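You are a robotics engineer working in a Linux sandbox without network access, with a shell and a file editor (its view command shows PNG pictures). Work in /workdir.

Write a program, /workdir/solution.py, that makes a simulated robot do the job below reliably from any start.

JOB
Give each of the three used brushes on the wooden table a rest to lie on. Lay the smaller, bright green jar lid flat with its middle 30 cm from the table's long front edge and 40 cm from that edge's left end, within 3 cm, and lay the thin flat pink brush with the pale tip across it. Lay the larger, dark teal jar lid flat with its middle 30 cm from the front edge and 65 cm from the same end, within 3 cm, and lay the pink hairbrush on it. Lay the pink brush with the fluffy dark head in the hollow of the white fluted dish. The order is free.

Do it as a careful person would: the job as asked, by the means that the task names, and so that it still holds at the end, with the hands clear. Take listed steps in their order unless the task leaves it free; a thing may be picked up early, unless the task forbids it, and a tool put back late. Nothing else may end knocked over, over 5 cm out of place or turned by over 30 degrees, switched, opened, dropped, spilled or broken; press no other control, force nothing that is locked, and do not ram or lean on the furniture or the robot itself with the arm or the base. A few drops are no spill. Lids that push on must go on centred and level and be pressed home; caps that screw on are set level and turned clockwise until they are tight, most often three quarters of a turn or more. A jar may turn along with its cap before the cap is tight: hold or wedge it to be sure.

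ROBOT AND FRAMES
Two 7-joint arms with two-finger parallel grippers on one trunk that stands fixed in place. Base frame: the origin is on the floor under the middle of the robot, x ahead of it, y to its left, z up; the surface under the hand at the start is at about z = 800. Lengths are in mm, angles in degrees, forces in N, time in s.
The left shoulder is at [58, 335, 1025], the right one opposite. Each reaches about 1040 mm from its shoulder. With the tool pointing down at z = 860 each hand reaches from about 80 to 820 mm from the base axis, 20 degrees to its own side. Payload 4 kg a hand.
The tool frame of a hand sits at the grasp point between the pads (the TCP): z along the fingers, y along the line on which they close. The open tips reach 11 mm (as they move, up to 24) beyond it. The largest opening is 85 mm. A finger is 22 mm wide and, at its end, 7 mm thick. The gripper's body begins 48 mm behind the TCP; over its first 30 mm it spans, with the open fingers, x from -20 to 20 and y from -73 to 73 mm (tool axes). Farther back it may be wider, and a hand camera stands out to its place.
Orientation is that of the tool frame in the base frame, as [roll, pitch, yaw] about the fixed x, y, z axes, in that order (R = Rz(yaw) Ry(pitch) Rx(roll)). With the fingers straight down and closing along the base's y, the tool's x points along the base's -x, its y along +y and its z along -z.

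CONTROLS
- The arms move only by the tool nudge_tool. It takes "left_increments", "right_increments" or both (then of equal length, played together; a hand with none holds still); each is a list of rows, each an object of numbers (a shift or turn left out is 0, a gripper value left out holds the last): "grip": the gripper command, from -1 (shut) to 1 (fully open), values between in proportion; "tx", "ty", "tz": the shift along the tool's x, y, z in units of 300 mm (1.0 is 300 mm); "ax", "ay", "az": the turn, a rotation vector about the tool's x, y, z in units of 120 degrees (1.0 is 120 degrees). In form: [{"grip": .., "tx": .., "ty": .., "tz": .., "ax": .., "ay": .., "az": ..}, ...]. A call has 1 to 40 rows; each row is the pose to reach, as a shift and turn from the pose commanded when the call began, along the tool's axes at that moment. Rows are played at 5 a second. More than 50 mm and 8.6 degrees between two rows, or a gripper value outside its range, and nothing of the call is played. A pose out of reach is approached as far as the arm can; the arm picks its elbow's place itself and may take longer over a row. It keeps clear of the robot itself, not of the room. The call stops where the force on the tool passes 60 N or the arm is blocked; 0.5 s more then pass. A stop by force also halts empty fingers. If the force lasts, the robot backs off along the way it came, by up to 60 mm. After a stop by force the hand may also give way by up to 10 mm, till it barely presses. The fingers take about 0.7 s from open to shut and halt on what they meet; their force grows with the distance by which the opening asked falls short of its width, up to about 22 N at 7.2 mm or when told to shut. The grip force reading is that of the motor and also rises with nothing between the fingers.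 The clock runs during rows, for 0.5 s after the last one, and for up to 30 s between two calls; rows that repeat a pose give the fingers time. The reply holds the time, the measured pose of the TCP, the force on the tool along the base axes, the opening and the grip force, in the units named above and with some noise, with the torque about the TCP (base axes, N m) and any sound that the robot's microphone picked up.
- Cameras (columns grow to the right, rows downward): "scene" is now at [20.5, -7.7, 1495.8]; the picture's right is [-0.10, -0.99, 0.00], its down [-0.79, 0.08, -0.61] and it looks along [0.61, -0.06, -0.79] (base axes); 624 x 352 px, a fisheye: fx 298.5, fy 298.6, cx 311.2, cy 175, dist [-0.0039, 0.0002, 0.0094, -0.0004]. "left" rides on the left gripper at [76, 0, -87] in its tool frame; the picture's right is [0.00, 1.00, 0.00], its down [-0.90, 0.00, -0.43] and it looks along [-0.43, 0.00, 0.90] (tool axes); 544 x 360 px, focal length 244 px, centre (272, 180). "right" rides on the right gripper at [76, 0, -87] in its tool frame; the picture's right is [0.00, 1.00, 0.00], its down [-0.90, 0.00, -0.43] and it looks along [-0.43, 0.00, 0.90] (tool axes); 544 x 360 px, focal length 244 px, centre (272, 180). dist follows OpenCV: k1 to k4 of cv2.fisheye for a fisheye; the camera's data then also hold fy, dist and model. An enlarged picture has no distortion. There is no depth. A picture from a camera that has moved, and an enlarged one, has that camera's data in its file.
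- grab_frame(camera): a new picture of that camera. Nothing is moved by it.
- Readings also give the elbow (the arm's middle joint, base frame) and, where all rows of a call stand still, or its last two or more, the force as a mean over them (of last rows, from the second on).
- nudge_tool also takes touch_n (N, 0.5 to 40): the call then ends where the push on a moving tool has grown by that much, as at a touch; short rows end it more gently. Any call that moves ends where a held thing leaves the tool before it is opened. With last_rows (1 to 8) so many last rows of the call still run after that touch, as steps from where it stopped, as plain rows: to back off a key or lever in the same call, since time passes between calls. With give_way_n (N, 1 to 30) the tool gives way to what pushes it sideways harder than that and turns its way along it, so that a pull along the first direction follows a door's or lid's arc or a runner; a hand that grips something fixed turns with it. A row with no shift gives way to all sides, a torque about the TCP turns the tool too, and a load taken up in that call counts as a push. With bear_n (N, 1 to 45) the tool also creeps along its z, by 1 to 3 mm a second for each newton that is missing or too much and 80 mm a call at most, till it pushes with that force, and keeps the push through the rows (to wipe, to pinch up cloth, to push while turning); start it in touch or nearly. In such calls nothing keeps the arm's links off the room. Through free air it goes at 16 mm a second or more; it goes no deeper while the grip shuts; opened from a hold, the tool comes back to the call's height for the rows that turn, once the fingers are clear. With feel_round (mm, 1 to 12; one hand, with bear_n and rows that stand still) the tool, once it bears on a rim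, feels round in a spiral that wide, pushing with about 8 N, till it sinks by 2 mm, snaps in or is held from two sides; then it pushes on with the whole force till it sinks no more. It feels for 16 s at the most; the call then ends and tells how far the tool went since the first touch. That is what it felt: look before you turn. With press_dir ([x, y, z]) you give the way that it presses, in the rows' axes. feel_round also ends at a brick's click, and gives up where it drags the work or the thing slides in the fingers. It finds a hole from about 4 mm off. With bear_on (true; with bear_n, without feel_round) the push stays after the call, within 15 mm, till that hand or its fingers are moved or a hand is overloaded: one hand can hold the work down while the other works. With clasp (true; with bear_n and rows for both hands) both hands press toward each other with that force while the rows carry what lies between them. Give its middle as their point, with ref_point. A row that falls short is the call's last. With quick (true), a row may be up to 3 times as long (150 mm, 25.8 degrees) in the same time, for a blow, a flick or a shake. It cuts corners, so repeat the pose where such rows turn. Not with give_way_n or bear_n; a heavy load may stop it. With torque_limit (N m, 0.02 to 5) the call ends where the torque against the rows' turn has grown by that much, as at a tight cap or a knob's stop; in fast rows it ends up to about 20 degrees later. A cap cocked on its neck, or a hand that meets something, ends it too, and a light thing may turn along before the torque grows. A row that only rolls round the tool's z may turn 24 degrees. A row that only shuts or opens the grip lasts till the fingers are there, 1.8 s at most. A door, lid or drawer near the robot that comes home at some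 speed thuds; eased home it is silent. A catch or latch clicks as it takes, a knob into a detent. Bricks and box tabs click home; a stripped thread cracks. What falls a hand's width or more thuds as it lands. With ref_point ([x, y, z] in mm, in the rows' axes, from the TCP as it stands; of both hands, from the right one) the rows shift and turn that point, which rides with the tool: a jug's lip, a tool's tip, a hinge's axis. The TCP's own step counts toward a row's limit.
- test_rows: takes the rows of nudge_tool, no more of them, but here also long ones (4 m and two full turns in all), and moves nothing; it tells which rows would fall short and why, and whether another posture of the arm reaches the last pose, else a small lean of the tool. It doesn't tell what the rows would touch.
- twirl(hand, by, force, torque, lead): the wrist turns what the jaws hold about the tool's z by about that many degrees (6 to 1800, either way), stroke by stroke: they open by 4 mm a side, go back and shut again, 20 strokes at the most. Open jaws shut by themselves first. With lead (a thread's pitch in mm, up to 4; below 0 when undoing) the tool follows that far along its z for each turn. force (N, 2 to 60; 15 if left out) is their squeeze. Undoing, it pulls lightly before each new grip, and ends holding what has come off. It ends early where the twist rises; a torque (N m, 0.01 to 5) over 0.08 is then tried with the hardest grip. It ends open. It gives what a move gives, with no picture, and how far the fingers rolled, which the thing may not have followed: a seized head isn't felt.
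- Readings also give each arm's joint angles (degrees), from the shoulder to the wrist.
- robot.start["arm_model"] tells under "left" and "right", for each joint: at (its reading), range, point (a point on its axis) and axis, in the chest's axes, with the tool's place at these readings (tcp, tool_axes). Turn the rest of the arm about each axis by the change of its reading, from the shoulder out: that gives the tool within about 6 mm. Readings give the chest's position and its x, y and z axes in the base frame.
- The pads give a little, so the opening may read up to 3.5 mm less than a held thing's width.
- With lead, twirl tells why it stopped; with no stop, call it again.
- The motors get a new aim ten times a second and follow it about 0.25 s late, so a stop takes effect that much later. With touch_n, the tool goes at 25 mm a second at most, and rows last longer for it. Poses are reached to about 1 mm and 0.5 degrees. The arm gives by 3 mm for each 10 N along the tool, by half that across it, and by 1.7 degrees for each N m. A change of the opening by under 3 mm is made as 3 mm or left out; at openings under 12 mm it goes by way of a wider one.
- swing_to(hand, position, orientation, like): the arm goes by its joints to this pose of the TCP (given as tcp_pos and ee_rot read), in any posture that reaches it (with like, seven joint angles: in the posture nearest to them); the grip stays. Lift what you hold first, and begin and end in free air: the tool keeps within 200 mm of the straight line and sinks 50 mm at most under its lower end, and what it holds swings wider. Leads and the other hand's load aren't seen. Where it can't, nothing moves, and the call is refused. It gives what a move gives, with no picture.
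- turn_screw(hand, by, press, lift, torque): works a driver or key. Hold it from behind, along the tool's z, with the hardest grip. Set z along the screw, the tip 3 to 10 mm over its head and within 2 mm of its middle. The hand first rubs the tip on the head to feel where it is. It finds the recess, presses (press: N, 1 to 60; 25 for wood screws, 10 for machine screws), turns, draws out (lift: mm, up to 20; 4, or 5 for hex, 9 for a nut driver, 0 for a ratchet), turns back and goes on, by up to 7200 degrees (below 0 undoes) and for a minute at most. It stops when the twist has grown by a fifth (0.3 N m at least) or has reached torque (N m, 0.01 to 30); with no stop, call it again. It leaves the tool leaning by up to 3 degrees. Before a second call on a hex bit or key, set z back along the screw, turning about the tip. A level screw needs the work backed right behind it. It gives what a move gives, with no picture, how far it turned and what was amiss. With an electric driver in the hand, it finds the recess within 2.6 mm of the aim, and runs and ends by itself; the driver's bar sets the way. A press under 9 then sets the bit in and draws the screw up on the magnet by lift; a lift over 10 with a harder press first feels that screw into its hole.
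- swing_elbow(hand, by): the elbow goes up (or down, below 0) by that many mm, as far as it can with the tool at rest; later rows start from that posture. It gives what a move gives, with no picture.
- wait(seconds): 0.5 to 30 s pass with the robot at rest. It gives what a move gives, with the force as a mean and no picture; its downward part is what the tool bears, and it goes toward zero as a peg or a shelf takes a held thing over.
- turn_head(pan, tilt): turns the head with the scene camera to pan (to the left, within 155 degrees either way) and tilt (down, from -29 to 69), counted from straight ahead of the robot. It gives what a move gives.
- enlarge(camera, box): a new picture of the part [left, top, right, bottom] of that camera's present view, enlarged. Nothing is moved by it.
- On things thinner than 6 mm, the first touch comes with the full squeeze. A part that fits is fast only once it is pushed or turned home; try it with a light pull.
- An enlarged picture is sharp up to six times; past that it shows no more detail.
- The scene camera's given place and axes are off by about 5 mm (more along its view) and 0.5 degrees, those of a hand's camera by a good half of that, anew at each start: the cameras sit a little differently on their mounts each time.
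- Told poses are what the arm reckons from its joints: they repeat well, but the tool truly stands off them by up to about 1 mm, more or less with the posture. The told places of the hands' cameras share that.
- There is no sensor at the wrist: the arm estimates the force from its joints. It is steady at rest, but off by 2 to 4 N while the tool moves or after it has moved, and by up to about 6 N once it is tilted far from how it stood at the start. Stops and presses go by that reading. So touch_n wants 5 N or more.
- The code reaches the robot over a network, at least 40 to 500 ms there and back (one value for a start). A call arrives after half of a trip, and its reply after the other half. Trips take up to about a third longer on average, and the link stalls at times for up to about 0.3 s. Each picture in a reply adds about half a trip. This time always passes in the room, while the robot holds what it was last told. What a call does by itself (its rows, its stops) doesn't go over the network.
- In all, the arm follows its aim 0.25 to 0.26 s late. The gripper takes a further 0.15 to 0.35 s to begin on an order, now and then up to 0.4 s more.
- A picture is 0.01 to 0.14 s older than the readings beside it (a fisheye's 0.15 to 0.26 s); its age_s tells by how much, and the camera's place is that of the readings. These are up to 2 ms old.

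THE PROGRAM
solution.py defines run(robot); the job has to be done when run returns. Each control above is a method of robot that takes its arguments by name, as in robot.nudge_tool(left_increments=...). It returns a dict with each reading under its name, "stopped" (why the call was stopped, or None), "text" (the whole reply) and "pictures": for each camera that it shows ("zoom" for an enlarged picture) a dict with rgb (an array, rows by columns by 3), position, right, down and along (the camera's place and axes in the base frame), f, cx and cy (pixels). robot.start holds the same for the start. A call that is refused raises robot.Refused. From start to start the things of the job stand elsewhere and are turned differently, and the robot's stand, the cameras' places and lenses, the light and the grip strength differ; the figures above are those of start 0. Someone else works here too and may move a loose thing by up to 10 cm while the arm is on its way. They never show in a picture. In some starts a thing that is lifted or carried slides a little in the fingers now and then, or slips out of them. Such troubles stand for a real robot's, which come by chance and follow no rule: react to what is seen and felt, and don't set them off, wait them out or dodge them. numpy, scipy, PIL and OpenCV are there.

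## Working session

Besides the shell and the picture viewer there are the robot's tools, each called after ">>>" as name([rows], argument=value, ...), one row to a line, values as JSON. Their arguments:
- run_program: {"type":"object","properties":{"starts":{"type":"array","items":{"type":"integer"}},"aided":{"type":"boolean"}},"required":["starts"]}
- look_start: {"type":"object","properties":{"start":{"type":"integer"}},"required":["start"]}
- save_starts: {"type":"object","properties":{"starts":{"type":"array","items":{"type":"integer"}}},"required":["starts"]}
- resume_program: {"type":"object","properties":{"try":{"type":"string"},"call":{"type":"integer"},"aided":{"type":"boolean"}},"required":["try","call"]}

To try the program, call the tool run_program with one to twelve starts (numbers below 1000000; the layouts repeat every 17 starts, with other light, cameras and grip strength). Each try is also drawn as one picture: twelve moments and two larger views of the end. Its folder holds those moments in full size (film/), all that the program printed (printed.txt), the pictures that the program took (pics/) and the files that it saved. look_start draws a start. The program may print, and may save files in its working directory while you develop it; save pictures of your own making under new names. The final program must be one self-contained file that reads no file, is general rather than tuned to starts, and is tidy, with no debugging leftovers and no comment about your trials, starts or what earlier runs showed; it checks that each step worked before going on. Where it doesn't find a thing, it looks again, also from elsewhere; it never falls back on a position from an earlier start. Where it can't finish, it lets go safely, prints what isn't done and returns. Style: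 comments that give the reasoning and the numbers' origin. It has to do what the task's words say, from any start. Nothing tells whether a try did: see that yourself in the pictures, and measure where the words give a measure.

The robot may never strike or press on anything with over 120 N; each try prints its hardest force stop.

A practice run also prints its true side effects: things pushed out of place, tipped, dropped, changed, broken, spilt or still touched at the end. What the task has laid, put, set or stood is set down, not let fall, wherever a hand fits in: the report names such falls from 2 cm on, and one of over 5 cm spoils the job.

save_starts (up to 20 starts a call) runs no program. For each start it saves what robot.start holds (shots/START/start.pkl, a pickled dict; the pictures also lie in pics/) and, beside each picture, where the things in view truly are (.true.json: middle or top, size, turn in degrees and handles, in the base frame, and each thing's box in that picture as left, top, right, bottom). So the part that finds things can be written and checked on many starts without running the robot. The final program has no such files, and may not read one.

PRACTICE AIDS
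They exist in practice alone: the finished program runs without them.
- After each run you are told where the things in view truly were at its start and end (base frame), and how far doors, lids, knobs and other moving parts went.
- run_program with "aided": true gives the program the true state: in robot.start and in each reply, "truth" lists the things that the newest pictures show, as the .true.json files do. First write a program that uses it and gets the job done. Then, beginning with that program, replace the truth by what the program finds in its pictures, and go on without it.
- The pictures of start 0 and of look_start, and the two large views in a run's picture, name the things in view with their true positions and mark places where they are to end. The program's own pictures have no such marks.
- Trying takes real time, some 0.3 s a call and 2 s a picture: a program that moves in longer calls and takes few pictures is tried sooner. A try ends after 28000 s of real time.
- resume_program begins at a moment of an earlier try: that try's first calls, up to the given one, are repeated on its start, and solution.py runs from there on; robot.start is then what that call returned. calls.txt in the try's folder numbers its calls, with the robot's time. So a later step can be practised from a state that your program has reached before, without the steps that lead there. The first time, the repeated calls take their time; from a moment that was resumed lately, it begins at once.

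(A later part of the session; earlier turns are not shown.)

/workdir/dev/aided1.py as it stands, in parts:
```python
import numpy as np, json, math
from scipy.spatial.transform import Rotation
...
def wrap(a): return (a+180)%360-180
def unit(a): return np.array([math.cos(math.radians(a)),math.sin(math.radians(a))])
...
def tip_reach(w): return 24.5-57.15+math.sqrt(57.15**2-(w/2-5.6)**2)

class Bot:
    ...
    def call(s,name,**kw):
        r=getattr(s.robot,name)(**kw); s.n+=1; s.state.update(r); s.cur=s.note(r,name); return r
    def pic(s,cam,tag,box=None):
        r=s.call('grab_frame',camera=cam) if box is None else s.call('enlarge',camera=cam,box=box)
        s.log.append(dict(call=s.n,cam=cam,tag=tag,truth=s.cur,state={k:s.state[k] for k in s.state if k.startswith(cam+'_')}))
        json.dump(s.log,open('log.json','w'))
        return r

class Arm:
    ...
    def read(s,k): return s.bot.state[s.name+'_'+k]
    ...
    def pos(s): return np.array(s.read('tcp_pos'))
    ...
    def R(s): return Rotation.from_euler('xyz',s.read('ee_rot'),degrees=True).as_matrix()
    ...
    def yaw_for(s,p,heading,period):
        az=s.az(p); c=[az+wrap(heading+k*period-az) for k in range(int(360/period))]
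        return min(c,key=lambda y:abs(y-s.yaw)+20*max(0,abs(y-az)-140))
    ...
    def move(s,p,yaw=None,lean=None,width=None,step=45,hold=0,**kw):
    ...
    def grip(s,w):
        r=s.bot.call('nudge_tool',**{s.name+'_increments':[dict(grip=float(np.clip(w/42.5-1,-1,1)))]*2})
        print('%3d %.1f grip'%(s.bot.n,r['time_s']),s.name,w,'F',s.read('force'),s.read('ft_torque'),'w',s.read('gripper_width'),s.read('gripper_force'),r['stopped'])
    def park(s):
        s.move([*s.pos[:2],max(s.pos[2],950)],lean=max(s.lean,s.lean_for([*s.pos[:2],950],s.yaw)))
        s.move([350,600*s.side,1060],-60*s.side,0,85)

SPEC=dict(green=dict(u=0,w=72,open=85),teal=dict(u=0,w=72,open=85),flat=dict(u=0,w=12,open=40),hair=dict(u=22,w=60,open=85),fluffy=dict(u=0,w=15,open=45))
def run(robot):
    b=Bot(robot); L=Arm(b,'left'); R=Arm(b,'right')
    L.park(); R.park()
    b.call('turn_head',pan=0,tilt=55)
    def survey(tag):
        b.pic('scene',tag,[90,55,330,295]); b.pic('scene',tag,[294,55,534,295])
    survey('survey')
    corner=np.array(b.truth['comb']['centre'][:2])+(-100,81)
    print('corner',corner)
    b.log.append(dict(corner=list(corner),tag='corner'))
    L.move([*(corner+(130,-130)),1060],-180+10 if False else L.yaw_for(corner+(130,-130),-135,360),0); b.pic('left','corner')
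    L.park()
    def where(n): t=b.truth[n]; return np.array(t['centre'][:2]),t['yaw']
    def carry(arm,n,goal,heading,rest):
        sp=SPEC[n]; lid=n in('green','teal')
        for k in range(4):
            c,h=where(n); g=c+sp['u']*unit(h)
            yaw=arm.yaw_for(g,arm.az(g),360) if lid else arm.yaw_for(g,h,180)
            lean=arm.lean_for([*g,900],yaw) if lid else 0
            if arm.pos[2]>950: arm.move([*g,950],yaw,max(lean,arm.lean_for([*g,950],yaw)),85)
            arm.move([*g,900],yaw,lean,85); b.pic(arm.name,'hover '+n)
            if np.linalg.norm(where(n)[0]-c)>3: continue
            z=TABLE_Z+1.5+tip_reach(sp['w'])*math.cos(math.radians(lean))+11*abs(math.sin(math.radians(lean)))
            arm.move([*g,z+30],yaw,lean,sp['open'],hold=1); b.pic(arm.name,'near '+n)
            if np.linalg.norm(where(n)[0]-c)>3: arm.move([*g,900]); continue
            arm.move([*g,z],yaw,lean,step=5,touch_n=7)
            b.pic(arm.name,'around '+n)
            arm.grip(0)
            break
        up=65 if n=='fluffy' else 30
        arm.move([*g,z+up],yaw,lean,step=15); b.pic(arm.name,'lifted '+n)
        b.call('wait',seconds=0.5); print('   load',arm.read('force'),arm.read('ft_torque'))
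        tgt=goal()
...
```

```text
truly, at the start (base frame, mm): lid middle [530.0, 146.0, 805.0], turned -90.0 degrees; wooden table top [835.0, -150.0, 800.0], turned -90.0 degrees; flat mask brush middle [403.0, 121.0, 804.0], turned 93.0 degrees; lid middle [720.0, -404.0, 805.0], turned -90.0 degrees; hairbrush middle [487.0, -120.0, 820.0], turned -112.0 degrees; makeup brush middle [380.0, -154.0, 816.0], turned -90.0 degrees; dish top [466.0, -579.0, 807.0], turned 62.0 degrees; pie dish middle [466.0, -579.0, 822.0], turned 62.0 degrees; comb middle [420.0, 316.0, 802.0], turned 0.0 degrees
truly, at the end (base frame, mm): lid middle [621.0, -2.0, 805.0], turned -90.0 degrees; wooden table top [835.0, -150.0, 800.0], turned -90.0 degrees; flat mask brush middle [622.0, -3.0, 813.0], turned 90.0 degrees; lid middle [620.0, -252.0, 805.0], turned -91.0 degrees; hairbrush middle [621.0, -239.0, 829.0], turned -89.0 degrees; makeup brush middle [466.0, -579.0, 823.0], turned -90.0 degrees; dish top [466.0, -579.0, 807.0], turned 62.0 degrees; pie dish middle [466.0, -579.0, 822.0], turned 62.0 degrees; comb middle [420.0, 316.0, 802.0], turned 0.0 degrees
.6] w 40.3 0.0 [ 36  27   6 111  -4  42  59] None []
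 93 122.1 move left [403. 121. 826.] -87 0 err [0.5 0.4 0.3] 0.2 -0.0 F [-0.8, -0.3, 2.0] w 40.3 0.1 [ 34  30   5 113  -4  37  60] None []
      truth flat [404.0, 121.0, 804.0] 93.0 0 [800.0, 808.0]
 95 124.1 grip left 0 F [-0.5, -0.3, 2.4] [0.06, -0.01, -0.18] w 12.2 36.6 None
      truth flat [404.0, 121.0, 834.0] 93.0 0 [830.0, 838.0]
 96 125.2 move left [403. 121. 856.] -87 0 err [ 0.4  0.2 -0.2] 0.2 0.1 F [-1.5, 0.1, 0.7] w 12.2 36.4 [ 35  27   5 111  -3  42  59] None []
      truth flat [404.0, 121.0, 833.0] 93.0 0 [829.0, 838.0]
   load [-1.5, 0.0, 0.7] [0.04, -0.14, -0.21]
      truth flat [621.0, -3.0, 833.0] 90.0 1 [829.0, 837.0]
 99 129.3 move left [621.  -2. 856.] -90 0 err [-0.3 -0.6 -1.3] -0.3 -0.1 F [-0.4, -0.2, 1.9] w 12.2 36.7 [32 57  4 50 -4 74 62] None []
      truth flat [621.0, -3.0, 822.0] 90.0 0 [818.0, 826.0]
101 130.5 move left [621.  -2. 843.] -90 0 err [-0.5 -0.4  0.7] 0.2 -0.1 F [-0.4, 0.4, 1.9] w 12.2 36.9 [32 57  5 52 -4 71 61] None []
      truth flat [622.0, -3.0, 813.0] 90.0 0 [809.0, 817.0]
102 133.2 move left [621.  -2. 831.] -90 0 err [ 0.4 -0.5  3.9] 0.2 -0.0 F [-0.1, 0.9, 2.6] w 12.2 36.1 [32 58  4 52 -4 71 61] stopped in row 9 (left hand): the force on the tool changed by as much as was asked; the commanded pose now lies on the row's line, as far along as the tool got []
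104 135.1 grip left 40 F [0.1, 1.0, 2.3] [-0.15, 0.11, -0.05] w 39.9 0.1 None
105 136.6 move left [621.  -2. 900.] -90 0 err [-0.2 -0.3 -0.5] 0.0 0.1 F [0.4, 0.2, 1.2] w 39.9 0.0 [32 55  4 46 -3 79 61] None []
107 138.1 move left [621.  -3. 950.] -90 0 err [-0.4 -0.1  0.6] -0.0 0.0 F [0.5, -0.7, 0.7] w 39.9 0.0 [32 53  4 40 -3 87 61] None []
108 142.6 move left [ 350.  600. 1060.] -60 0 err [-1.4 -1.6 -0.8] 0.1 -0.1 F [-0.4, 0.8, 0.5] w 85.1 0.0 [-21  12  27  91  -6  78 109] None []
{'green': ([621.0, -2.0, 805.0], -90.0, 0, [800.0, 809.0]), 'flat': ([622.0, -3.0, 813.0], 90.0, 0, [809.0, 818.0]), 'teal': ([620.0, -252.0, 805.0], -91.0, 0, [800.0, 809.0]), 'hair': ([621.0, -239.0, 829.0], -89.0, 3, [808.0, 851.0]), 'fluffy': ([466.0, -579.0, 823.0], -90.0, 0, [807.0, 838.0]), 'dish': ([466.0, -579.0, 822.0], 62.0, 0, [800.0, 845.0]), 'comb': ([420.0, 316.0, 802.0], 0.0, 0, [800.0, 804.0]), 'face cream jar': ([800.0, -184.0, 825.0], -90.0, 0, [800.0, 849.0]), 'clay mask jar': ([790.0, -24.0, 825.0], -90.0, 0, [800.0, 849.0]), 'clear organiser bin': ([997.0, 113.0, 837.0], -91.0, 0, [800.0, 875.0])}

start 9: the program ran to its end; ended at 119 s after 109 calls; force stops 0; side effects: none; picture: runs/005_start9/film.png
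truly, at the start (base frame, mm): lid middle [497.0, 270.0, 805.0], turned -90.0 degrees; wooden table top [835.0, -100.0, 800.0], turned -90.0 degrees; flat mask brush middle [356.0, 231.0, 804.0], turned 112.0 degrees; lid middle [687.0, -280.0, 805.0], turned -90.0 degrees; hairbrush middle [458.0, 20.0, 820.0], turned -90.0 degrees; makeup brush middle [347.0, -30.0, 816.0], turned -90.0 degrees; dish top [432.0, -310.0, 807.0], turned 73.0 degrees; pie dish middle [432.0, -310.0, 822.0], turned 73.0 degrees; face cream jar middle [733.0, -77.0, 825.0], turned -108.0 degrees; clay mask jar middle [739.0, 92.0, 825.0], turned -121.0 degrees; comb middle [387.0, 440.0, 802.0], turned 0.0 degrees
truly, at the end (base frame, mm): lid middle [588.0, 121.0, 805.0], turned -89.0 degrees; wooden table top [835.0, -100.0, 800.0], turned -90.0 degrees; flat mask brush middle [588.0, 121.0, 813.0], turned 90.0 degrees; lid middle [588.0, -128.0, 805.0], turned -91.0 degrees; hairbrush middle [589.0, -114.0, 829.0], turned -90.0 degrees; makeup brush middle [431.0, -310.0, 823.0], turned -90.0 degrees; dish top [432.0, -310.0, 807.0], turned 73.0 degrees; comb middle [387.0, 440.0, 802.0], turned 0.0 degrees; pie dish middle [432.0, -310.0, 822.0], turned 73.0 degrees
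  1 123   0  44  50] None []
 90 100.0 move left [356. 231. 856.] -68 0 err [0.4 0.6 0. ] 0.2 -0.1 F [1.1, -0.8, 1.1] w 39.5 0.0 [ 18  19   0 127   0  35  50] None []
 92 102.1 move left [356. 231. 826.] -68 0 err [ 0.4 -0.2  0.4] 0.2 -0.2 F [0.7, -0.2, -0.4] w 39.5 0.0 [ 20  23   2 129  -2  29  52] None []
 94 103.7 grip left 0 F [0.6, -0.2, -0.4] [-0.03, 0.13, 0.2] w 12.0 24.0 None
      truth flat [355.0, 231.0, 833.0] 112.0 1 [829.0, 838.0]
 95 104.9 move left [356. 231. 856.] -68 0 err [-0.9  0.  -0.6] -0.3 0.0 F [0.8, 0.7, 0.2] w 12.0 23.7 [ 20  18   2 127  -1  34  51] None []
   load [0.8, 0.7, 0.2] [-0.1, 0.11, -0.07]
      truth flat [589.0, 122.0, 833.0] 90.0 0 [829.0, 837.0]
 98 108.3 move left [588. 121. 856.] -90 0 err [ 1.   0.4 -1.2] 0.4 -0.1 F [0.6, -0.1, -1.3] w 12.0 24.1 [19 45 -4 75  3 60 66] None []
      truth flat [588.0, 121.0, 823.0] 90.0 1 [818.0, 827.0]
100 109.2 move left [588. 121. 843.] -90 0 err [-0.2  0.1  1.3] -0.1 -0.0 F [-0.3, -0.2, -0.5] w 12.0 24.2 [19 46 -4 76  4 58 66] None []
      truth flat [588.0, 121.0, 813.0] 90.0 0 [809.0, 817.0]
101 111.6 move left [588. 121. 831.] -90 0 err [ 0.2 -0.5  4.2] -0.1 -0.1 F [-0.8, 0.8, 0.4] w 12.0 24.2 [20 46 -3 76  2 58 67] stopped in row 9 (left hand): the force on the tool changed by as much as was asked; the commanded pose now lies on the row's line, as far along as the tool got []
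103 113.3 grip left 40 F [-0.8, 0.7, -0.2] [-0.14, -0.12, 0.02] w 40.0 0.0 None
104 114.6 move left [588. 120. 900.] -90 0 err [-0.4  0.7 -0.2] -0.0 0.1 F [0.5, -1.4, -1.0] w 40.0 0.1 [20 42 -3 72  2 66 67] None []
106 115.6 move left [588. 121. 950.] -90 0 err [0.  0.  0.2] 0.0 0.0 F [0.8, 0.4, -0.6] w 40.0 0.1 [20 39 -4 67  2 73 67] None []
107 119.0 move left [ 350.  600. 1060.] -60 0 err [-0.3 -0.1  0.4] -0.2 0.1 F [1.2, 0.3, 0.4] w 85.2 0.1 [-31  12  15  90  -3  78 107] None []
{'green': ([588.0, 121.0, 805.0], -89.0, 0, [800.0, 809.0]), 'flat': ([588.0, 121.0, 813.0], 90.0, 0, [809.0, 818.0]), 'teal': ([588.0, -128.0, 805.0], -91.0, 0, [800.0, 809.0]), 'hair': ([589.0, -114.0, 829.0], -90.0, 3, [808.0, 851.0]), 'fluffy': ([431.0, -310.0, 823.0], -90.0, 0, [807.0, 838.0]), 'dish': ([432.0, -310.0, 822.0], 73.0, 0, [800.0, 845.0]), 'face cream jar': ([733.0, -77.0, 825.0], -108.0, 0, [800.0, 849.0]), 'clay mask jar': ([739.0, 92.0, 825.0], -121.0, 0, [800.0, 849.0]), 'comb': ([387.0, 440.0, 802.0], 0.0, 0, [800.0, 804.0]), 'clear organiser bin': ([997.0, 163.0, 837.0], -91.0, 0, [800.0, 875.0])}

start 11: the program ran to its end; ended at 136 s after 109 calls; force stops 0; side effects: none; picture: runs/005_start11/film.png
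truly, at the start (base frame, mm): lid middle [580.0, 309.0, 805.0], turned -90.0 degrees; wooden table top [885.0, -100.0, 800.0], turned -90.0 degrees; flat mask brush middle [441.0, 255.0, 804.0], turned 156.0 degrees; lid middle [770.0, -241.0, 805.0], turned -90.0 degrees; hairbrush middle [541.0, 59.0, 820.0], turned -90.0 degrees; makeup brush middle [430.0, 9.0, 816.0], turned -90.0 degrees; dish top [559.0, -397.0, 807.0], turned -79.0 degrees; pie dish middle [559.0, -397.0, 822.0], turned -79.0 degrees; comb middle [470.0, 479.0, 802.0], turned 0.0 degrees
truly, at the end (base frame, mm): lid middle [670.0, 159.0, 805.0], turned -90.0 degrees; wooden table top [885.0, -100.0, 800.0], turned -90.0 degrees; flat mask brush middle [670.0, 158.0, 813.0], turned 90.0 degrees; lid middle [670.0, -90.0, 805.0], turned -90.0 degrees; hairbrush middle [671.0, -74.0, 829.0], turned -90.0 degrees; makeup brush middle [559.0, -398.0, 823.0], turned -90.0 degrees; dish top [559.0, -397.0, 807.0], turned -79.0 degrees; comb middle [470.0, 479.0, 802.0], turned 0.0 degrees; pie dish middle [559.0, -397.0, 822.0], turned -79.0 degrees
24 0 err [-0.1 -0.2 -0.2] 0.1 0.1 F [0.7, 0.4, 0.3] w 40.0 0.0 [ 22  26  15 114  -9  41  22] None []
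 92 116.6 move left [441. 255. 826.] -24 0 err [-1.1  0.6 -0.3] 0.1 0.2 F [-0.3, 0.1, 0.4] w 40.0 0.1 [ 20  29  13 116 -11  36  24] None []
 94 118.6 grip left 0 F [-1.4, 0.5, -0.3] [0.04, -0.42, 0.18] w 12.0 35.1 None
      truth flat [442.0, 254.0, 834.0] 156.0 0 [830.0, 838.0]
 95 119.7 move left [441. 255. 856.] -24 0 err [ 0.4 -0.3 -0.1] -0.0 0.0 F [-0.8, 1.8, -1.4] w 12.0 35.9 [ 21  26  14 114  -9  41  22] None []
      truth flat [442.0, 254.0, 833.0] 156.0 0 [829.0, 837.0]
   load [-0.8, 2.2, -1.3] [-0.56, -0.35, -0.13]
      truth flat [669.0, 159.0, 834.0] 90.0 1 [829.0, 838.0]
 98 123.5 move left [670. 159. 856.] -90 0 err [-0.6  0.5 -0.6] -0.1 -0.2 F [-1.8, 1.9, 0.3] w 12.0 36.0 [14 54 -3 57  2 69 73] None []
      truth flat [670.0, 158.0, 823.0] 90.0 0 [819.0, 827.0]
100 124.5 move left [670. 159. 843.] -90 0 err [ 0.4 -0.4  1.4] 0.0 -0.1 F [-1.6, -0.2, -0.9] w 12.0 35.7 [14 55 -3 57  2 69 73] None []
      truth flat [670.0, 158.0, 813.0] 90.0 0 [809.0, 817.0]
101 127.0 move left [670. 159. 831.] -90 0 err [-0.2 -0.3  3.5] -0.0 -0.0 F [-1.2, 2.1, 0.9] w 12.0 35.9 [14 55 -3 58  2 67 73] stopped in row 9 (left hand): the force on the tool changed by as much as was asked; the commanded pose now lies on the row's line, as far along as the tool got []
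103 128.9 grip left 40 F [-0.8, 1.8, 0.4] [-0.37, -0.22, 0.17] w 40.0 0.0 None
104 130.3 move left [670. 159. 900.] -90 0 err [0.6 0.4 0.4] 0.0 0.0 F [0.3, -1.0, -1.4] w 40.0 0.0 [14 51 -3 53  3 75 73] None []
106 131.6 move left [670. 159. 950.] -90 0 err [-0.7 -0.1 -0.7] 0.0 -0.0 F [-0.4, 0.5, -0.2] w 40.0 0.1 [14 50 -3 47  2 83 73] None []
107 135.6 move left [ 350.  600. 1060.] -60 0 err [ 0.3 -1.5 -1.1] -0.1 0.2 F [0.9, 0.0, 0.0] w 85.1 0.1 [-34  12  11  91  -3  78 106] None []
{'green': ([670.0, 159.0, 805.0], -90.0, 0, [800.0, 809.0]), 'flat': ([670.0, 158.0, 813.0], 90.0, 0, [809.0, 818.0]), 'teal': ([670.0, -90.0, 805.0], -90.0, 0, [800.0, 809.0]), 'hair': ([671.0, -74.0, 829.0], -90.0, 3, [808.0, 851.0]), 'fluffy': ([559.0, -398.0, 823.0], -90.0, 0, [807.0, 838.0]), 'dish': ([559.0, -397.0, 822.0], -79.0, 0, [800.0, 845.0]), 'comb': ([470.0, 479.0, 802.0], 0.0, 0, [800.0, 804.0]), 'face cream jar': ([813.0, -36.0, 825.0], -121.0, 0, [800.0, 849.0]), 'clay mask jar': ([796.0, 158.0, 825.0], -41.0, 0, [800.0, 849.0]), 'clear organiser bin': ([1047.0, 163.0, 837.0], -91.0, 0, [800.0, 875.0])}

start 12: the program ran to its end; ended at 155 s after 111 calls; force stops 0; side effects: none; picture: runs/005_start12/film.png
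truly, at the start (base frame, mm): lid middle [530.0, 139.0, 805.0], turned -90.0 degrees; wooden table top [835.0, -150.0, 800.0], turned -90.0 degrees; flat mask brush middle [400.0, 89.0, 804.0], turned -90.0 degrees; lid middle [720.0, -411.0, 805.0], turned -90.0 degrees; hairbrush middle [491.0, -111.0, 820.0], turned -90.0 degrees; makeup brush middle [380.0, -161.0, 816.0], turned -90.0 degrees; dish top [488.0, -597.0, 807.0], turned -7.0 degrees; pie dish middle [488.0, -597.0, 822.0], turned -7.0 degrees; comb middle [420.0, 309.0, 802.0], turned 0.0 degrees; face cream jar middle [789.0, -206.0, 825.0], turned 2.0 degrees
truly, at the end (base frame, mm): lid middle [621.0, -10.0, 805.0], turned -90.0 degrees; wooden table top [835.0, -150.0, 800.0], turned -90.0 degrees; flat mask brush middle [621.0, -10.0, 813.0], turned -90.0 degrees; lid middle [621.0, -261.0, 805.0], turned -90.0 degrees; hairbrush middle [622.0, -246.0, 829.0], turned -90.0 degrees; makeup brush middle [488.0, -598.0, 823.0], turned -90.0 degrees; dish top [488.0, -597.0, 807.0], turned -7.0 degrees; pie dish middle [488.0, -597.0, 822.0], turned -7.0 degrees; comb middle [420.0, 309.0, 802.0], turned 0.0 degrees
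25 109  22  40  34] None []
      truth flat [400.0, 89.0, 804.0] -89.0 0 [800.0, 808.0]
 96 135.5 grip left 0 F [0.1, -0.8, -0.2] [0.05, -0.03, 0.07] w 12.1 40.0 None
      truth flat [400.0, 89.0, 834.0] -90.0 0 [830.0, 838.0]
 97 136.6 move left [400.  89. 856.] -90 0 err [-0.1  0.   0.1] -0.2 0.1 F [1.7, -0.2, 0.1] w 12.1 40.1 [ 16  32 -27 108  20  45  36] None []
      truth flat [400.0, 88.0, 834.0] -90.0 0 [830.0, 838.0]
      truth flat [400.0, 88.0, 833.0] -90.0 0 [829.0, 837.0]
   load [1.6, -0.2, 0.9] [0.02, 0.15, -0.12]
      truth flat [622.0, -10.0, 833.0] -90.0 0 [829.0, 837.0]
100 140.8 move left [621. -10. 856.] -90 0 err [ 0.7  0.1 -0.5] -0.2 0.0 F [0.7, 0.5, -0.6] w 12.1 39.9 [ 23  60 -24  48  21  76  49] None []
      truth flat [621.0, -10.0, 833.0] -90.0 0 [829.0, 837.0]
      truth flat [621.0, -11.0, 822.0] -90.0 0 [817.0, 826.0]
102 142.3 move left [621. -10. 843.] -90 0 err [-0.2 -0.2  0.5] 0.3 -0.4 F [0.1, -2.0, -0.8] w 12.1 40.2 [ 23  60 -23  49  21  74  48] None []
      truth flat [621.0, -10.0, 813.0] -90.0 0 [809.0, 817.0]
103 144.8 move left [621. -10. 831.] -90 0 err [-0.4  0.6  3.9] -0.2 0.1 F [1.0, 0.1, 0.9] w 12.1 39.8 [ 23  60 -23  50  21  73  49] stopped in row 9 (left hand): the force on the tool changed by as much as was asked; the commanded pose now lies on the row's line, as far along as the tool got []
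105 146.9 grip left 40 F [1.1, 0.1, 0.4] [-0.09, 0.21, 0.11] w 40.2 0.1 None
106 148.4 move left [621.  -9. 900.] -90 0 err [-0.1 -0.9  0. ] 0.0 0.0 F [1.6, -1.9, -0.4] w 40.2 0.0 [ 24  57 -24  44  20  81  50] None []
108 149.9 move left [621. -10. 950.] -90 0 err [ 0.4  1.  -0.3] -0.0 0.0 F [1.7, -0.6, -0.6] w 40.2 0.0 [ 24  56 -24  37  19  89  52] None []
109 154.7 move left [ 350.  600. 1060.] -60 0 err [-0.4 -1.9  0.5] 0.3 0.2 F [0.4, -0.6, -1.2] w 85.0 0.0 [-49  12  -7  90   2  78 101] None []
{'green': ([621.0, -10.0, 805.0], -90.0, 0, [800.0, 809.0]), 'flat': ([621.0, -10.0, 813.0], -90.0, 0, [809.0, 817.0]), 'teal': ([621.0, -261.0, 805.0], -90.0, 0, [800.0, 809.0]), 'hair': ([622.0, -246.0, 829.0], -90.0, 3, [808.0, 851.0]), 'fluffy': ([488.0, -598.0, 823.0], -90.0, 0, [807.0, 838.0]), 'dish': ([488.0, -597.0, 822.0], -7.0, 0, [800.0, 845.0]), 'comb': ([420.0, 309.0, 802.0], 0.0, 0, [800.0, 804.0]), 'face cream jar': ([789.0, -206.0, 825.0], 2.0, 0, [800.0, 849.0]), 'clay mask jar': ([807.0, -17.0, 825.0], -56.0, 0, [800.0, 849.0]), 'clear organiser bin': ([997.0, 113.0, 837.0], -91.0, 0, [800.0, 875.0])}

start 14: the program ran to its end; ended at 145 s after 114 calls; force stops 0; side effects: none; picture: runs/005_start14/film.png
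truly, at the start (base frame, mm): lid middle [530.0, 240.0, 805.0], turned -90.0 degrees; wooden table top [835.0, -100.0, 800.0], turned -90.0 degrees; flat mask brush middle [411.0, 209.0, 804.0], turned 37.0 degrees; lid middle [720.0, -310.0, 805.0], turned -90.0 degrees; hairbrush middle [491.0, -10.0, 820.0], turned -90.0 degrees; makeup brush middle [380.0, -60.0, 816.0], turned -90.0 degrees; dish top [521.0, -450.0, 807.0], turned -9.0 degrees; pie dish middle [521.0, -450.0, 822.0], turned -9.0 degrees; comb middle [420.0, 410.0, 802.0], turned 0.0 degrees
truly, at the end (base frame, mm): lid middle [619.0, 91.0, 805.0], turned -90.0 degrees; flat mask brush middle [619.0, 91.0, 813.0], turned 90.0 degrees; lid middle [620.0, -159.0, 805.0], turned -90.0 degrees; hairbrush middle [621.0, -143.0, 829.0], turned -90.0 degrees; makeup brush middle [521.0, -450.0, 823.0], turned -90.0 degrees; dish top [521.0, -450.0, 807.0], turned -9.0 degrees; comb middle [420.0, 410.0, 802.0], turned 0.0 degrees; pie dish middle [521.0, -450.0, 822.0], turned -9.0 degrees
, 0.2] w 39.9 0.1 [ 30  28   4 110  -2  43 -62] None []
 97 124.3 move left [422. 142. 826.] 37 0 err [ 0.2 -0.4 -0.1] 0.1 0.1 F [1.5, -2.6, 2.3] w 39.9 0.1 [ 30  31   4 112  -3  38 -62] None []
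      truth flat [422.0, 141.0, 804.0] 37.0 1 [800.0, 809.0]
 99 126.3 grip left 0 F [1.3, -2.4, 2.8] [0.31, 0.11, -0.12] w 11.9 36.6 None
      truth flat [422.0, 142.0, 834.0] 37.0 1 [829.0, 839.0]
100 127.5 move left [422. 142. 856.] 37 0 err [-0.1  0.3 -0.2] 0.1 -0.2 F [-0.1, -2.0, -1.9] w 11.9 36.2 [ 30  28   4 110  -3  42 -62] None []
   load [-0.1, -2.1, -1.6] [0.33, -0.11, -0.03]
      truth flat [619.0, 91.0, 833.0] 90.0 1 [829.0, 838.0]
103 131.0 move left [619.  91. 856.] 90 0 err [ 0.1 -0.2 -0.4] -0.3 0.2 F [-0.7, -0.4, -0.5] w 11.9 36.3 [  31   51   18   65  -15   67 -104] None []
      truth flat [619.0, 91.0, 822.0] 90.0 1 [817.0, 827.0]
105 132.3 move left [619.  91. 843.] 90 0 err [0.1 0.1 0.7] 0.2 -0.4 F [0.1, -2.6, -0.1] w 11.9 35.4 [  31   51   18   66  -16   64 -103] None []
      truth flat [619.0, 91.0, 813.0] 90.0 1 [809.0, 818.0]
106 134.9 move left [619.  91. 831.] 90 0 err [0.  0.3 4.1] 0.1 0.2 F [1.5, -0.6, 0.8] w 11.9 36.3 [  31   52   18   66  -15   65 -104] stopped in row 9 (left hand): the force on the tool changed by as much as was asked; the commanded pose now lies on the row's line, as far along as the tool got []
108 136.7 grip left 40 F [1.5, -0.4, 0.2] [0.07, 0.1, 0.0] w 39.9 0.0 None
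109 138.2 move left [619.  91. 900.] 90 0 err [-0.3 -0.4  0. ] -0.0 -0.0 F [-0.6, -0.7, 0.0] w 39.9 0.0 [  32   48   19   62  -14   72 -105] None []
111 139.8 move left [619.  91. 950.] 90 0 err [0.2 0.2 0.6] 0.0 0.0 F [-0.3, -1.9, 1.1] w 39.9 0.1 [  31   46   19   56  -14   80 -105] None []
112 144.3 move left [ 350.  600. 1060.] -60 0 err [-0.1 -0.1 -1.2] -0.2 0.3 F [1.3, -2.4, -0.7] w 85.0 0.0 [-74  16 -40  89  10  79  93] None []
{'green': ([619.0, 91.0, 805.0], -90.0, 0, [800.0, 809.0]), 'flat': ([619.0, 91.0, 813.0], 90.0, 0, [809.0, 818.0]), 'teal': ([620.0, -159.0, 805.0], -90.0, 0, [800.0, 809.0]), 'hair': ([621.0, -143.0, 829.0], -90.0, 3, [808.0, 851.0]), 'fluffy': ([521.0, -450.0, 823.0], -90.0, 0, [807.0, 838.0]), 'dish': ([521.0, -450.0, 822.0], -9.0, 0, [800.0, 845.0]), 'comb': ([420.0, 410.0, 802.0], 0.0, 0, [800.0, 804.0]), 'face cream jar': ([791.0, -66.0, 825.0], -80.0, 0, [800.0, 849.0]), 'clay mask jar': ([790.0, 70.0, 825.0], -90.0, 0, [800.0, 849.0]), 'clear organiser bin': ([997.0, 163.0, 837.0], -91.0, 0, [800.0, 875.0])}

start 16: the program ran to its end; ended at 160 s after 109 calls; force stops 0; side effects: none; picture: runs/005_start16/film.png
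truly, at the start (base frame, mm): lid middle [580.0, 173.0, 805.0], turned -90.0 degrees; flat mask brush middle [450.0, 123.0, 804.0], turned -90.0 degrees; lid middle [770.0, -377.0, 805.0], turned -90.0 degrees; hairbrush middle [544.0, -145.0, 820.0], turned 108.0 degrees; makeup brush middle [430.0, -127.0, 816.0], turned -90.0 degrees; dish top [525.0, -493.0, 807.0], turned -158.0 degrees; pie dish middle [525.0, -493.0, 822.0], turned -158.0 degrees; comb middle [470.0, 343.0, 802.0], turned 0.0 degrees
truly, at the end (base frame, mm): lid middle [670.0, 24.0, 805.0], turned -97.0 degrees; flat mask brush middle [670.0, 24.0, 813.0], turned -90.0 degrees; lid middle [673.0, -226.0, 805.0], turned -92.0 degrees; hairbrush middle [562.0, -122.0, 820.0], turned 130.0 degrees; makeup brush middle [525.0, -494.0, 823.0], turned -90.0 degrees; dish top [525.0, -493.0, 807.0], turned -158.0 degrees; pie dish middle [525.0, -493.0, 822.0], turned -158.0 degrees; comb middle [470.0, 343.0, 802.0], turned 0.0 degrees
 [450. 123. 856.] -90 0 err [0.6 0.1 0. ] 0.1 0.0 F [1.1, -1.3, 0.7] w 39.9 0.1 [ 26  31  -2 103   2  46  61] None []
 92 136.3 move left [450. 123. 826.] -90 0 err [-0.2 -0.4 -0.2] 0.1 0.1 F [1.4, -0.1, 0.6] w 39.9 0.2 [ 26  34  -2 105   2  41  61] None []
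 94 138.8 grip left 0 F [1.3, 0.0, 1.0] [0.03, 0.17, 0.0] w 12.2 26.2 None
      truth flat [450.0, 123.0, 834.0] -90.0 0 [830.0, 838.0]
 95 140.0 move left [450. 123. 856.] -90 0 err [-0.5 -0.2  0. ] 0.1 0.1 F [1.5, -0.4, 1.1] w 12.2 27.0 [ 26  31  -3 104   2  45  60] None []
      truth flat [450.0, 123.0, 833.0] -90.0 0 [829.0, 837.0]
   load [1.2, -0.3, 0.9] [-0.02, 0.17, 0.0]
      truth flat [669.0, 23.0, 833.0] -90.0 0 [829.0, 837.0]
 98 144.4 move left [670.  24. 856.] -90 0 err [-0.6 -1.1 -0.6] -0.4 -0.0 F [0.7, -0.4, -0.1] w 12.2 26.5 [26 63 -1 37  1 80 63] None []
      truth flat [670.0, 25.0, 821.0] -90.0 0 [817.0, 826.0]
100 145.9 move left [670.  24. 843.] -90 0 err [0.3 0.5 0.1] 0.2 -0.1 F [0.4, 0.3, 0.9] w 12.2 26.9 [26 63 -1 39  1 78 63] None []
      truth flat [670.0, 24.0, 813.0] -90.0 0 [809.0, 818.0]
101 148.8 move left [670.  24. 831.] -90 0 err [ 0.1 -0.1  4.2] 0.1 -0.1 F [0.2, 0.4, 2.0] w 12.2 26.7 [26 63 -1 40  1 77 63] stopped in row 9 (left hand): the force on the tool changed by as much as was asked; the commanded pose now lies on the row's line, as far along as the tool got []
103 151.1 grip left 40 F [0.3, 0.2, 1.3] [-0.04, 0.0, -0.01] w 39.9 0.1 None
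104 152.7 move left [670.  24. 900.] -90 0 err [ 0.1  0.  -0.3] 0.0 0.1 F [0.1, 0.7, -0.6] w 39.9 0.1 [26 62 -1 31  1 87 63] None []
106 154.3 move left [670.  24. 950.] -90 5 err [-0.1 -0.4  0.1] 0.0 0.0 F [-0.5, -0.9, -0.4] w 39.9 0.1 [24 58 -4 30 -2 90 64] None []
107 159.0 move left [ 350.  600. 1060.] -60 0 err [2.8 0.4 0.7] -0.3 -0.2 F [0.5, -0.6, 1.0] w 84.7 0.0 [-32  12  13  90  -3  78 106] None []
{'green': ([670.0, 24.0, 805.0], -97.0, 0, [800.0, 809.0]), 'flat': ([670.0, 24.0, 813.0], -90.0, 0, [809.0, 817.0]), 'teal': ([673.0, -226.0, 805.0], -92.0, 0, [800.0, 809.0]), 'hair': ([562.0, -122.0, 820.0], 130.0, 3, [798.0, 842.0]), 'fluffy': ([525.0, -494.0, 823.0], -90.0, 0, [807.0, 838.0]), 'dish': ([525.0, -493.0, 822.0], -158.0, 0, [800.0, 845.0]), 'comb': ([470.0, 343.0, 802.0], 0.0, 0, [800.0, 804.0]), 'face cream jar': ([847.0, -138.0, 825.0], 85.0, 0, [800.0, 849.0]), 'clay mask jar': ([845.0, -12.0, 825.0], -46.0, 0, [800.0, 849.0]), 'clear organiser bin': ([1047.0, 113.0, 837.0], -91.0, 0, [800.0, 875.0])}
```

```bash
cd /workdir; f(){ sed -E 's/err \[[^]]*\] [-0-9.]+ [-0-9.]+ //; s/\[[ 0-9-]+\] (None|stopped)/\1/; s/the force on the tool changed.*got/touch/' | cut -c1-200; }; echo == 6; sed -n '9,60p' runs/005_start6/printed.txt | f | head -48; echo == 16;  sed -n '9,46p' runs/005_start16/printed.txt | f; echo == 2;  grep -B3 -A4 'truth flat' runs/005_start2/printed.txt | head -10 | f; echo == 14;  grep -B3 -A4 'truth flat' runs/005_start14/printed.txt | head -10 | f
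```

```text
== 6
 12 25.7 move right [ 670. -295.  950.] 4 0 F [0.1, -1.0, -0.7] w 85.2 0.1 None []
 13 27.1 move right [ 670. -295.  900.] 4 0 F [0.3, 0.4, 0.9] w 85.2 0.0 None []
 15 29.4 move right [ 670. -295.  847.] 4 0 F [0.5, -0.9, 0.6] w 85.2 0.1 None []
 17 32.4 move right [ 670. -295.  817.] 4 0 F [-0.4, 0.1, -1.0] w 85.2 0.0 None []
      truth teal [669.0, -295.0, 805.0] -90.0 0 [800.0, 810.0]
 19 35.8 grip right 0 F [0.5, 0.3, 0.2] [0.02, -0.02, 0.08] w 71.5 44.6 None
      truth teal [669.0, -296.0, 833.0] -90.0 1 [828.0, 839.0]
 20 37.2 move right [ 670. -295.  847.] 4 0 F [-0.3, 0.8, -1.6] w 71.5 44.6 None []
      truth teal [670.0, -296.0, 834.0] -90.0 1 [829.0, 840.0]
   load [0.3, -0.4, -0.9] [0.07, -0.04, 0.0]
      truth teal [570.0, -144.0, 834.0] -90.0 0 [829.0, 839.0]
 23 42.0 move right [ 570. -144.  847.] 4 0 F [-0.5, 0.4, 0.1] w 71.5 44.3 None []
      truth teal [569.0, -144.0, 812.0] -90.0 0 [807.0, 817.0]
 25 44.2 move right [ 570. -144.  825.] 4 0 F [-0.5, -0.2, -0.3] w 71.5 45.1 None []
      truth teal [570.0, -145.0, 805.0] -90.0 0 [800.0, 810.0]
 26 46.9 move right [ 570. -144.  813.] 4 0 F [-1.3, 0.2, -0.9] w 71.5 44.7 stopped in row 8 (right hand): touch []
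 28 49.3 grip right 85 F [-1.3, 0.2, -1.1] [0.28, -0.23, 0.21] w 85.2 0.0 None
 29 51.3 move right [ 570. -144.  900.] 4 0 F [-0.2, -0.2, 0.5] w 85.2 0.0 None []
 31 55.2 move right [441. -17. 900.] 90 0 F [-1.4, -0.8, 0.4] w 85.2 0.0 None []
      truth hair [445.0, 79.0, 820.0] -88.0 3 [798.0, 842.0]
 33 57.6 move right [441. -17. 851.] 90 0 F [0.8, 0.1, -0.9] w 85.2 0.1 None []
 35 59.7 move right [441. -17. 900.] 90 0 F [0.4, 0.5, 0.0] w 85.2 0.0 None []
 36 61.1 move right [446.  57. 900.] 92 0 F [1.1, 0.9, -1.5] w 85.2 0.0 None []
 38 63.5 move right [446.  57. 851.] 92 0 F [-0.5, -0.8, -0.3] w 85.2 0.1 None []
 40 66.7 move right [446.  57. 821.] 92 0 F [-0.6, -0.3, -0.1] w 85.2 0.1 None []
      truth hair [446.0, 79.0, 820.0] -88.0 1 [799.0, 841.0]
 42 70.1 grip right 0 F [-0.6, -0.1, 0.0] [0.29, -0.14, 0.03] w 62.5 45.0 None
      truth hair [445.0, 79.0, 849.0] -89.0 1 [827.0, 870.0]
 43 71.5 move right [446.  57. 851.] 92 0 F [-0.6, 0.1, -0.2] w 62.5 44.7 None []
      truth hair [445.0, 79.0, 848.0] -89.0 1 [827.0, 870.0]
      truth hair [445.0, 79.0, 849.0] -89.0 1 [828.0, 871.0]
   load [-0.1, -0.4, -0.2] [0.24, 0.07, 0.16]
      truth teal [574.0, -148.0, 805.0] -93.0 0 [800.0, 809.0]
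      truth hair [525.0, -13.0, 820.0] -89.0 1 [800.0, 841.0]
 46 76.3 move right [ 570. -152.  851.] 90 0 F [0.3, -0.1, 0.6] w 41.5 31.4 stopped in row 6 (right hand): the held thing left the tool; the commanded pose is now the measured one []
      truth teal [640.0, -205.0, 805.0] -67.0 0 [800.0, 809.0]
      truth hair [578.0, -92.0, 820.0] -89.0 0 [800.0, 840.0]
 48 79.6 move right [ 574. -155.  838.] 90 0 F [-2.9, 4.1, 18.9] w 41.5 43.8 None []
      truth hair [577.0, -94.0, 820.0] -89.0 1 [800.0, 840.0]
 49 81.4 move right [ 574. -155.  826.] 90 0 F [0.6, 0.4, -0.1] w 41.5 44.6 stopped in row 4 (right hand): touch []
      truth hair [577.0, -95.0, 820.0] -90.0 3 [798.0, 842.0]
 51 84.6 grip right 85 F [0.5, 1.5, -1.0] [-0.26, -0.07, 0.0] w 85.2 0.0 None
 52 86.2 move right [ 574. -154.  900.] 90 0 F [0.0, -1.7, -1.4] w 85.2 0.0 None []
 54 89.4 move right [311. -35. 900.] 95 0 F [-0.2, -0.3, -0.2] w 85.2 0.1 None []
 56 91.5 move right [311. -35. 856.] 95 0 F [0.3, -0.8, -0.4] w 45.2 0.1 None []
 58 94.7 move right [311. -35. 826.] 95 0 F [0.1, 0.1, 0.1] w 45.2 0.1 None []
 60 97.5 grip right 0 F [1.1, 0.3, -0.3] [-0.02, 0.06, 0.25] w 14.0 44.8 None
      truth fluffy [311.0, -36.0, 882.0] -85.0 0 [866.0, 898.0]
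== 16
 12 23.1 move right [ 770. -377.  950.] -3 8 F [0.5, 0.1, 0.4] w 85.1 0.0 None []
 13 24.4 move right [ 770. -377.  900.] -3 5 F [0.7, 0.7, 0.4] w 85.1 0.0 None []
 15 26.2 move right [ 770. -377.  848.] -3 5 F [1.6, -0.1, 0.1] w 85.1 0.1 None []
 17 28.7 move right [ 770. -377.  818.] -3 5 F [0.8, 0.1, 1.2] w 85.1 0.1 None []
 19 31.3 grip right 0 F [0.9, 0.1, 1.5] [0.0, 0.05, 0.06] w 71.8 26.6 None
      truth teal [770.0, -376.0, 835.0] -90.0 0 [830.0, 840.0]
 20 32.5 move right [ 770. -377.  848.] -3 5 F [0.8, -0.9, -1.0] w 71.8 26.7 None []
      truth teal [769.0, -376.0, 834.0] -90.0 0 [830.0, 839.0]
   load [0.8, -0.8, -1.2] [0.18, 0.16, 0.14]
      truth teal [670.0, -225.0, 835.0] -90.0 1 [829.0, 840.0]
 23 36.6 move right [ 670. -226.  848.] -3 5 F [1.1, 0.0, 0.3] w 71.8 26.5 None []
      truth teal [669.0, -226.0, 833.0] -90.0 0 [828.0, 838.0]
      truth teal [669.0, -226.0, 812.0] -91.0 0 [806.0, 817.0]
 25 38.3 move right [ 670. -226.  826.] -3 5 F [0.1, 0.0, 0.9] w 71.8 26.7 None []
      truth teal [669.0, -226.0, 805.0] -90.0 0 [800.0, 810.0]
 26 40.9 move right [ 670. -226.  814.] -3 5 F [0.2, -0.8, 2.4] w 71.8 26.5 stopped in row 8 (right hand): touch []
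 28 43.0 grip right 85 F [0.2, -0.8, 1.8] [0.15, 0.05, 0.11] w 84.7 0.1 None
 29 44.8 move right [ 670. -226.  900.] -4 5 F [1.9, -1.2, -0.5] w 84.7 0.1 None []
 31 47.8 move right [ 537. -124.  900.] -72 0 F [1.1, -1.2, -0.7] w 84.7 0.0 None []
 33 49.7 move right [ 537. -124.  851.] -72 0 F [-0.1, 0.1, 0.2] w 84.7 0.0 None []
 35 52.2 move right [ 537. -124.  821.] -72 0 F [1.4, 0.2, 1.6] w 84.7 0.1 None []
 37 54.9 grip right 0 F [1.2, -0.1, 3.9] [0.09, 0.15, 0.14] w 62.7 25.6 None
      truth hair [542.0, -144.0, 820.0] 113.0 1 [799.0, 841.0]
 38 56.4 move right [ 537. -124.  851.] -72 0 F [0.7, 0.4, -2.0] w 45.2 1.9 stopped in row 2 (right hand): the held thing left the tool; the commanded pose is now the measured one []
      truth teal [672.0, -226.0, 805.0] -92.0 0 [800.0, 810.0]
      truth hair [560.0, -127.0, 820.0] 130.0 3 [798.0, 842.0]
      truth hair [562.0, -122.0, 820.0] 130.0 3 [798.0, 842.0]
   load [0.2, 0.4, -1.4] [-0.02, 0.01, 0.0]
 41 63.1 move right [ 672. -233.  851.] 90 0 F [-1.2, 0.8, -0.5] w 0.0 22.4 None []
 43 64.6 move right [ 672. -233.  838.] 90 0 F [1.0, 0.4, -0.2] w 0.0 21.5 None []
 44 66.6 move right [ 672. -233.  826.] 90 0 F [0.7, 0.1, 1.3] w 0.0 17.4 stopped in row 6 (right hand): touch []
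      truth teal [673.0, -226.0, 805.0] -92.0 0 [800.0, 809.0]
 46 69.2 grip right 85 F [1.2, 0.0, 0.1] [0.05, 0.16, 0.03] w 85.1 0.1 None
 47 70.8 move right [ 671. -233.  900.] 90 0 F [0.4, 0.0, -1.0] w 85.1 0.1 None []
 49 73.5 move right [ 430. -127.  900.] 90 0 F [2.1, 0.1, -0.1] w 85.1 0.0 None []
 51 75.2 move right [ 430. -127.  856.] 90 0 F [0.9, -1.5, 0.8] w 45.2 0.0 None []
 53 77.8 move right [ 430. -127.  826.] 90 0 F [0.7, -0.8, 1.8] w 45.2 0.0 None []
 55 80.1 grip right 0 F [0.7, -0.7, 1.6] [-0.05, 0.01, 0.15] w 14.1 27.2 None
== 2
 85 120.8 grip left 85 F [0.2, -0.3, 0.4] [-0.14, -0.05, 0.0] w 84.7 0.1 None
 86 122.5 move left [585. 170. 900.] -2 0 F [0.0, -0.5, 0.8] w 84.7 0.0 None []
 88 125.8 move left [360. 285. 900.] 72 0 F [0.4, -2.2, -0.3] w 84.7 0.0 None []
      truth flat [413.0, 202.0, 804.0] 69.0 0 [800.0, 808.0]
 90 127.8 move left [360. 285. 856.] 72 0 F [0.1, -1.5, 0.6] w 39.6 0.1 None []
 92 129.2 move left [360. 285. 900.] 72 0 F [-0.9, -1.1, -0.2] w 39.6 0.1 None []
 93 131.0 move left [413. 202. 900.] 69 0 F [0.0, -0.5, -0.2] w 85.2 0.0 None []
 95 133.0 move left [413. 202. 856.] 69 0 F [0.0, -1.6, 0.6] w 40.1 0.1 None []
 97 135.4 move left [413. 202. 826.] 69 0 F [-1.0, -0.4, 0.9] w 40.1 0.0 None []
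 99 137.5 grip left 0 F [-1.0, -0.5, 1.5] [-0.07, -0.23, -0.02] w 12.0 23.8 None
== 14
 85 111.1 grip left 85 F [-0.9, -2.1, -0.7] [0.24, -0.15, -0.07] w 84.7 0.1 None
 86 112.8 move left [620.  91. 900.] -12 0 F [0.5, -1.5, 1.1] w 84.7 0.0 None []
 88 115.4 move left [411. 209. 900.] 37 0 F [0.4, -0.8, 1.1] w 84.7 0.1 None []
      truth flat [422.0, 142.0, 804.0] 37.0 0 [800.0, 808.0]
 90 117.4 move left [411. 209. 856.] 37 0 F [-0.2, 0.0, 0.1] w 39.9 0.0 None []
 92 118.8 move left [411. 209. 900.] 37 0 F [0.5, -0.4, -0.2] w 39.9 0.0 None []
 93 120.4 move left [422. 142. 900.] 37 0 F [1.6, -0.9, -0.3] w 85.0 0.1 None []
 95 121.9 move left [422. 142. 856.] 37 0 F [-0.8, 0.3, 0.2] w 39.9 0.1 None []
 97 124.3 move left [422. 142. 826.] 37 0 F [1.5, -2.6, 2.3] w 39.9 0.1 None []
      truth flat [422.0, 141.0, 804.0] 37.0 1 [800.0, 809.0]
```

```bash
cd /workdir; python3 - <<'EOF'
src=open('dev/aided1.py').read()
head=src[:src.index('SPEC=dict')]
head=head.replace("import numpy as np, json, math","import numpy as np, json, math, builtins\n_f=open('debug.txt','w')\ndef print(*a): builtins.print(*a,file=_f,flush=True)")
open('dev/base.py','w').write(head)
open('solution.py','w').write(head+'''
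def run(robot):
    b=Bot(robot); L=Arm(b,'left'); R=Arm(b,'right')
    L.park(); R.park(); b.call('turn_head',pan=0,tilt=55); b.pic('scene','s')
    def where(n): t=b.truth[n]; return np.array(t['centre'][:2]),t['yaw']
    home,h0=where('hair'); h0=90 if h0>0 else -90
    for i,(u,w,op) in enumerate([(22,62,85)]*4+[(-25,24,50)]*3+[(45,66,85)]*2):
        arm=R
        for k in range(3):
            c,h=where('hair'); g=c+u*unit(h); yaw=arm.yaw_for(g,h,180)
            arm.move([*g,880],yaw,0,op); b.pic('right','h')
            if np.linalg.norm(where('hair')[0]-c)>3: continue
            z=801.5+tip_reach(w)
            arm.move([*g,z+30],yaw,0,hold=2)
            if np.linalg.norm(where('hair')[0]-c)>3: arm.move([*g,880]); continue
            break
        arm.move([*g,z],yaw,0,step=6,touch_n=7); arm.grip(0)
        s=arm.move([*g,z+25],step=15)
        t=home+((40,0) if i%2==0 else (0,0))+u*unit(h0); 
        s=s or arm.move([*(t+(25,0)),z+25],yaw+wrap(h0-h),step=40) or arm.move([*t,z+25],step=40)
        T=b.truth['hair']
        builtins.print(i,u,arm.read('gripper_width'),arm.read('gripper_force'),T['centre'],T['yaw'],T['tilt'],T['foot_top_z'],'expected',(t-u*unit(h0)).round(),s and s[:70])
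        if not s: arm.move([*t,z-3],step=3,touch_n=5)
        arm.grip(op); arm.move([*arm.pos[:2],880])
''')
EOF
```

```text
(no output)
```

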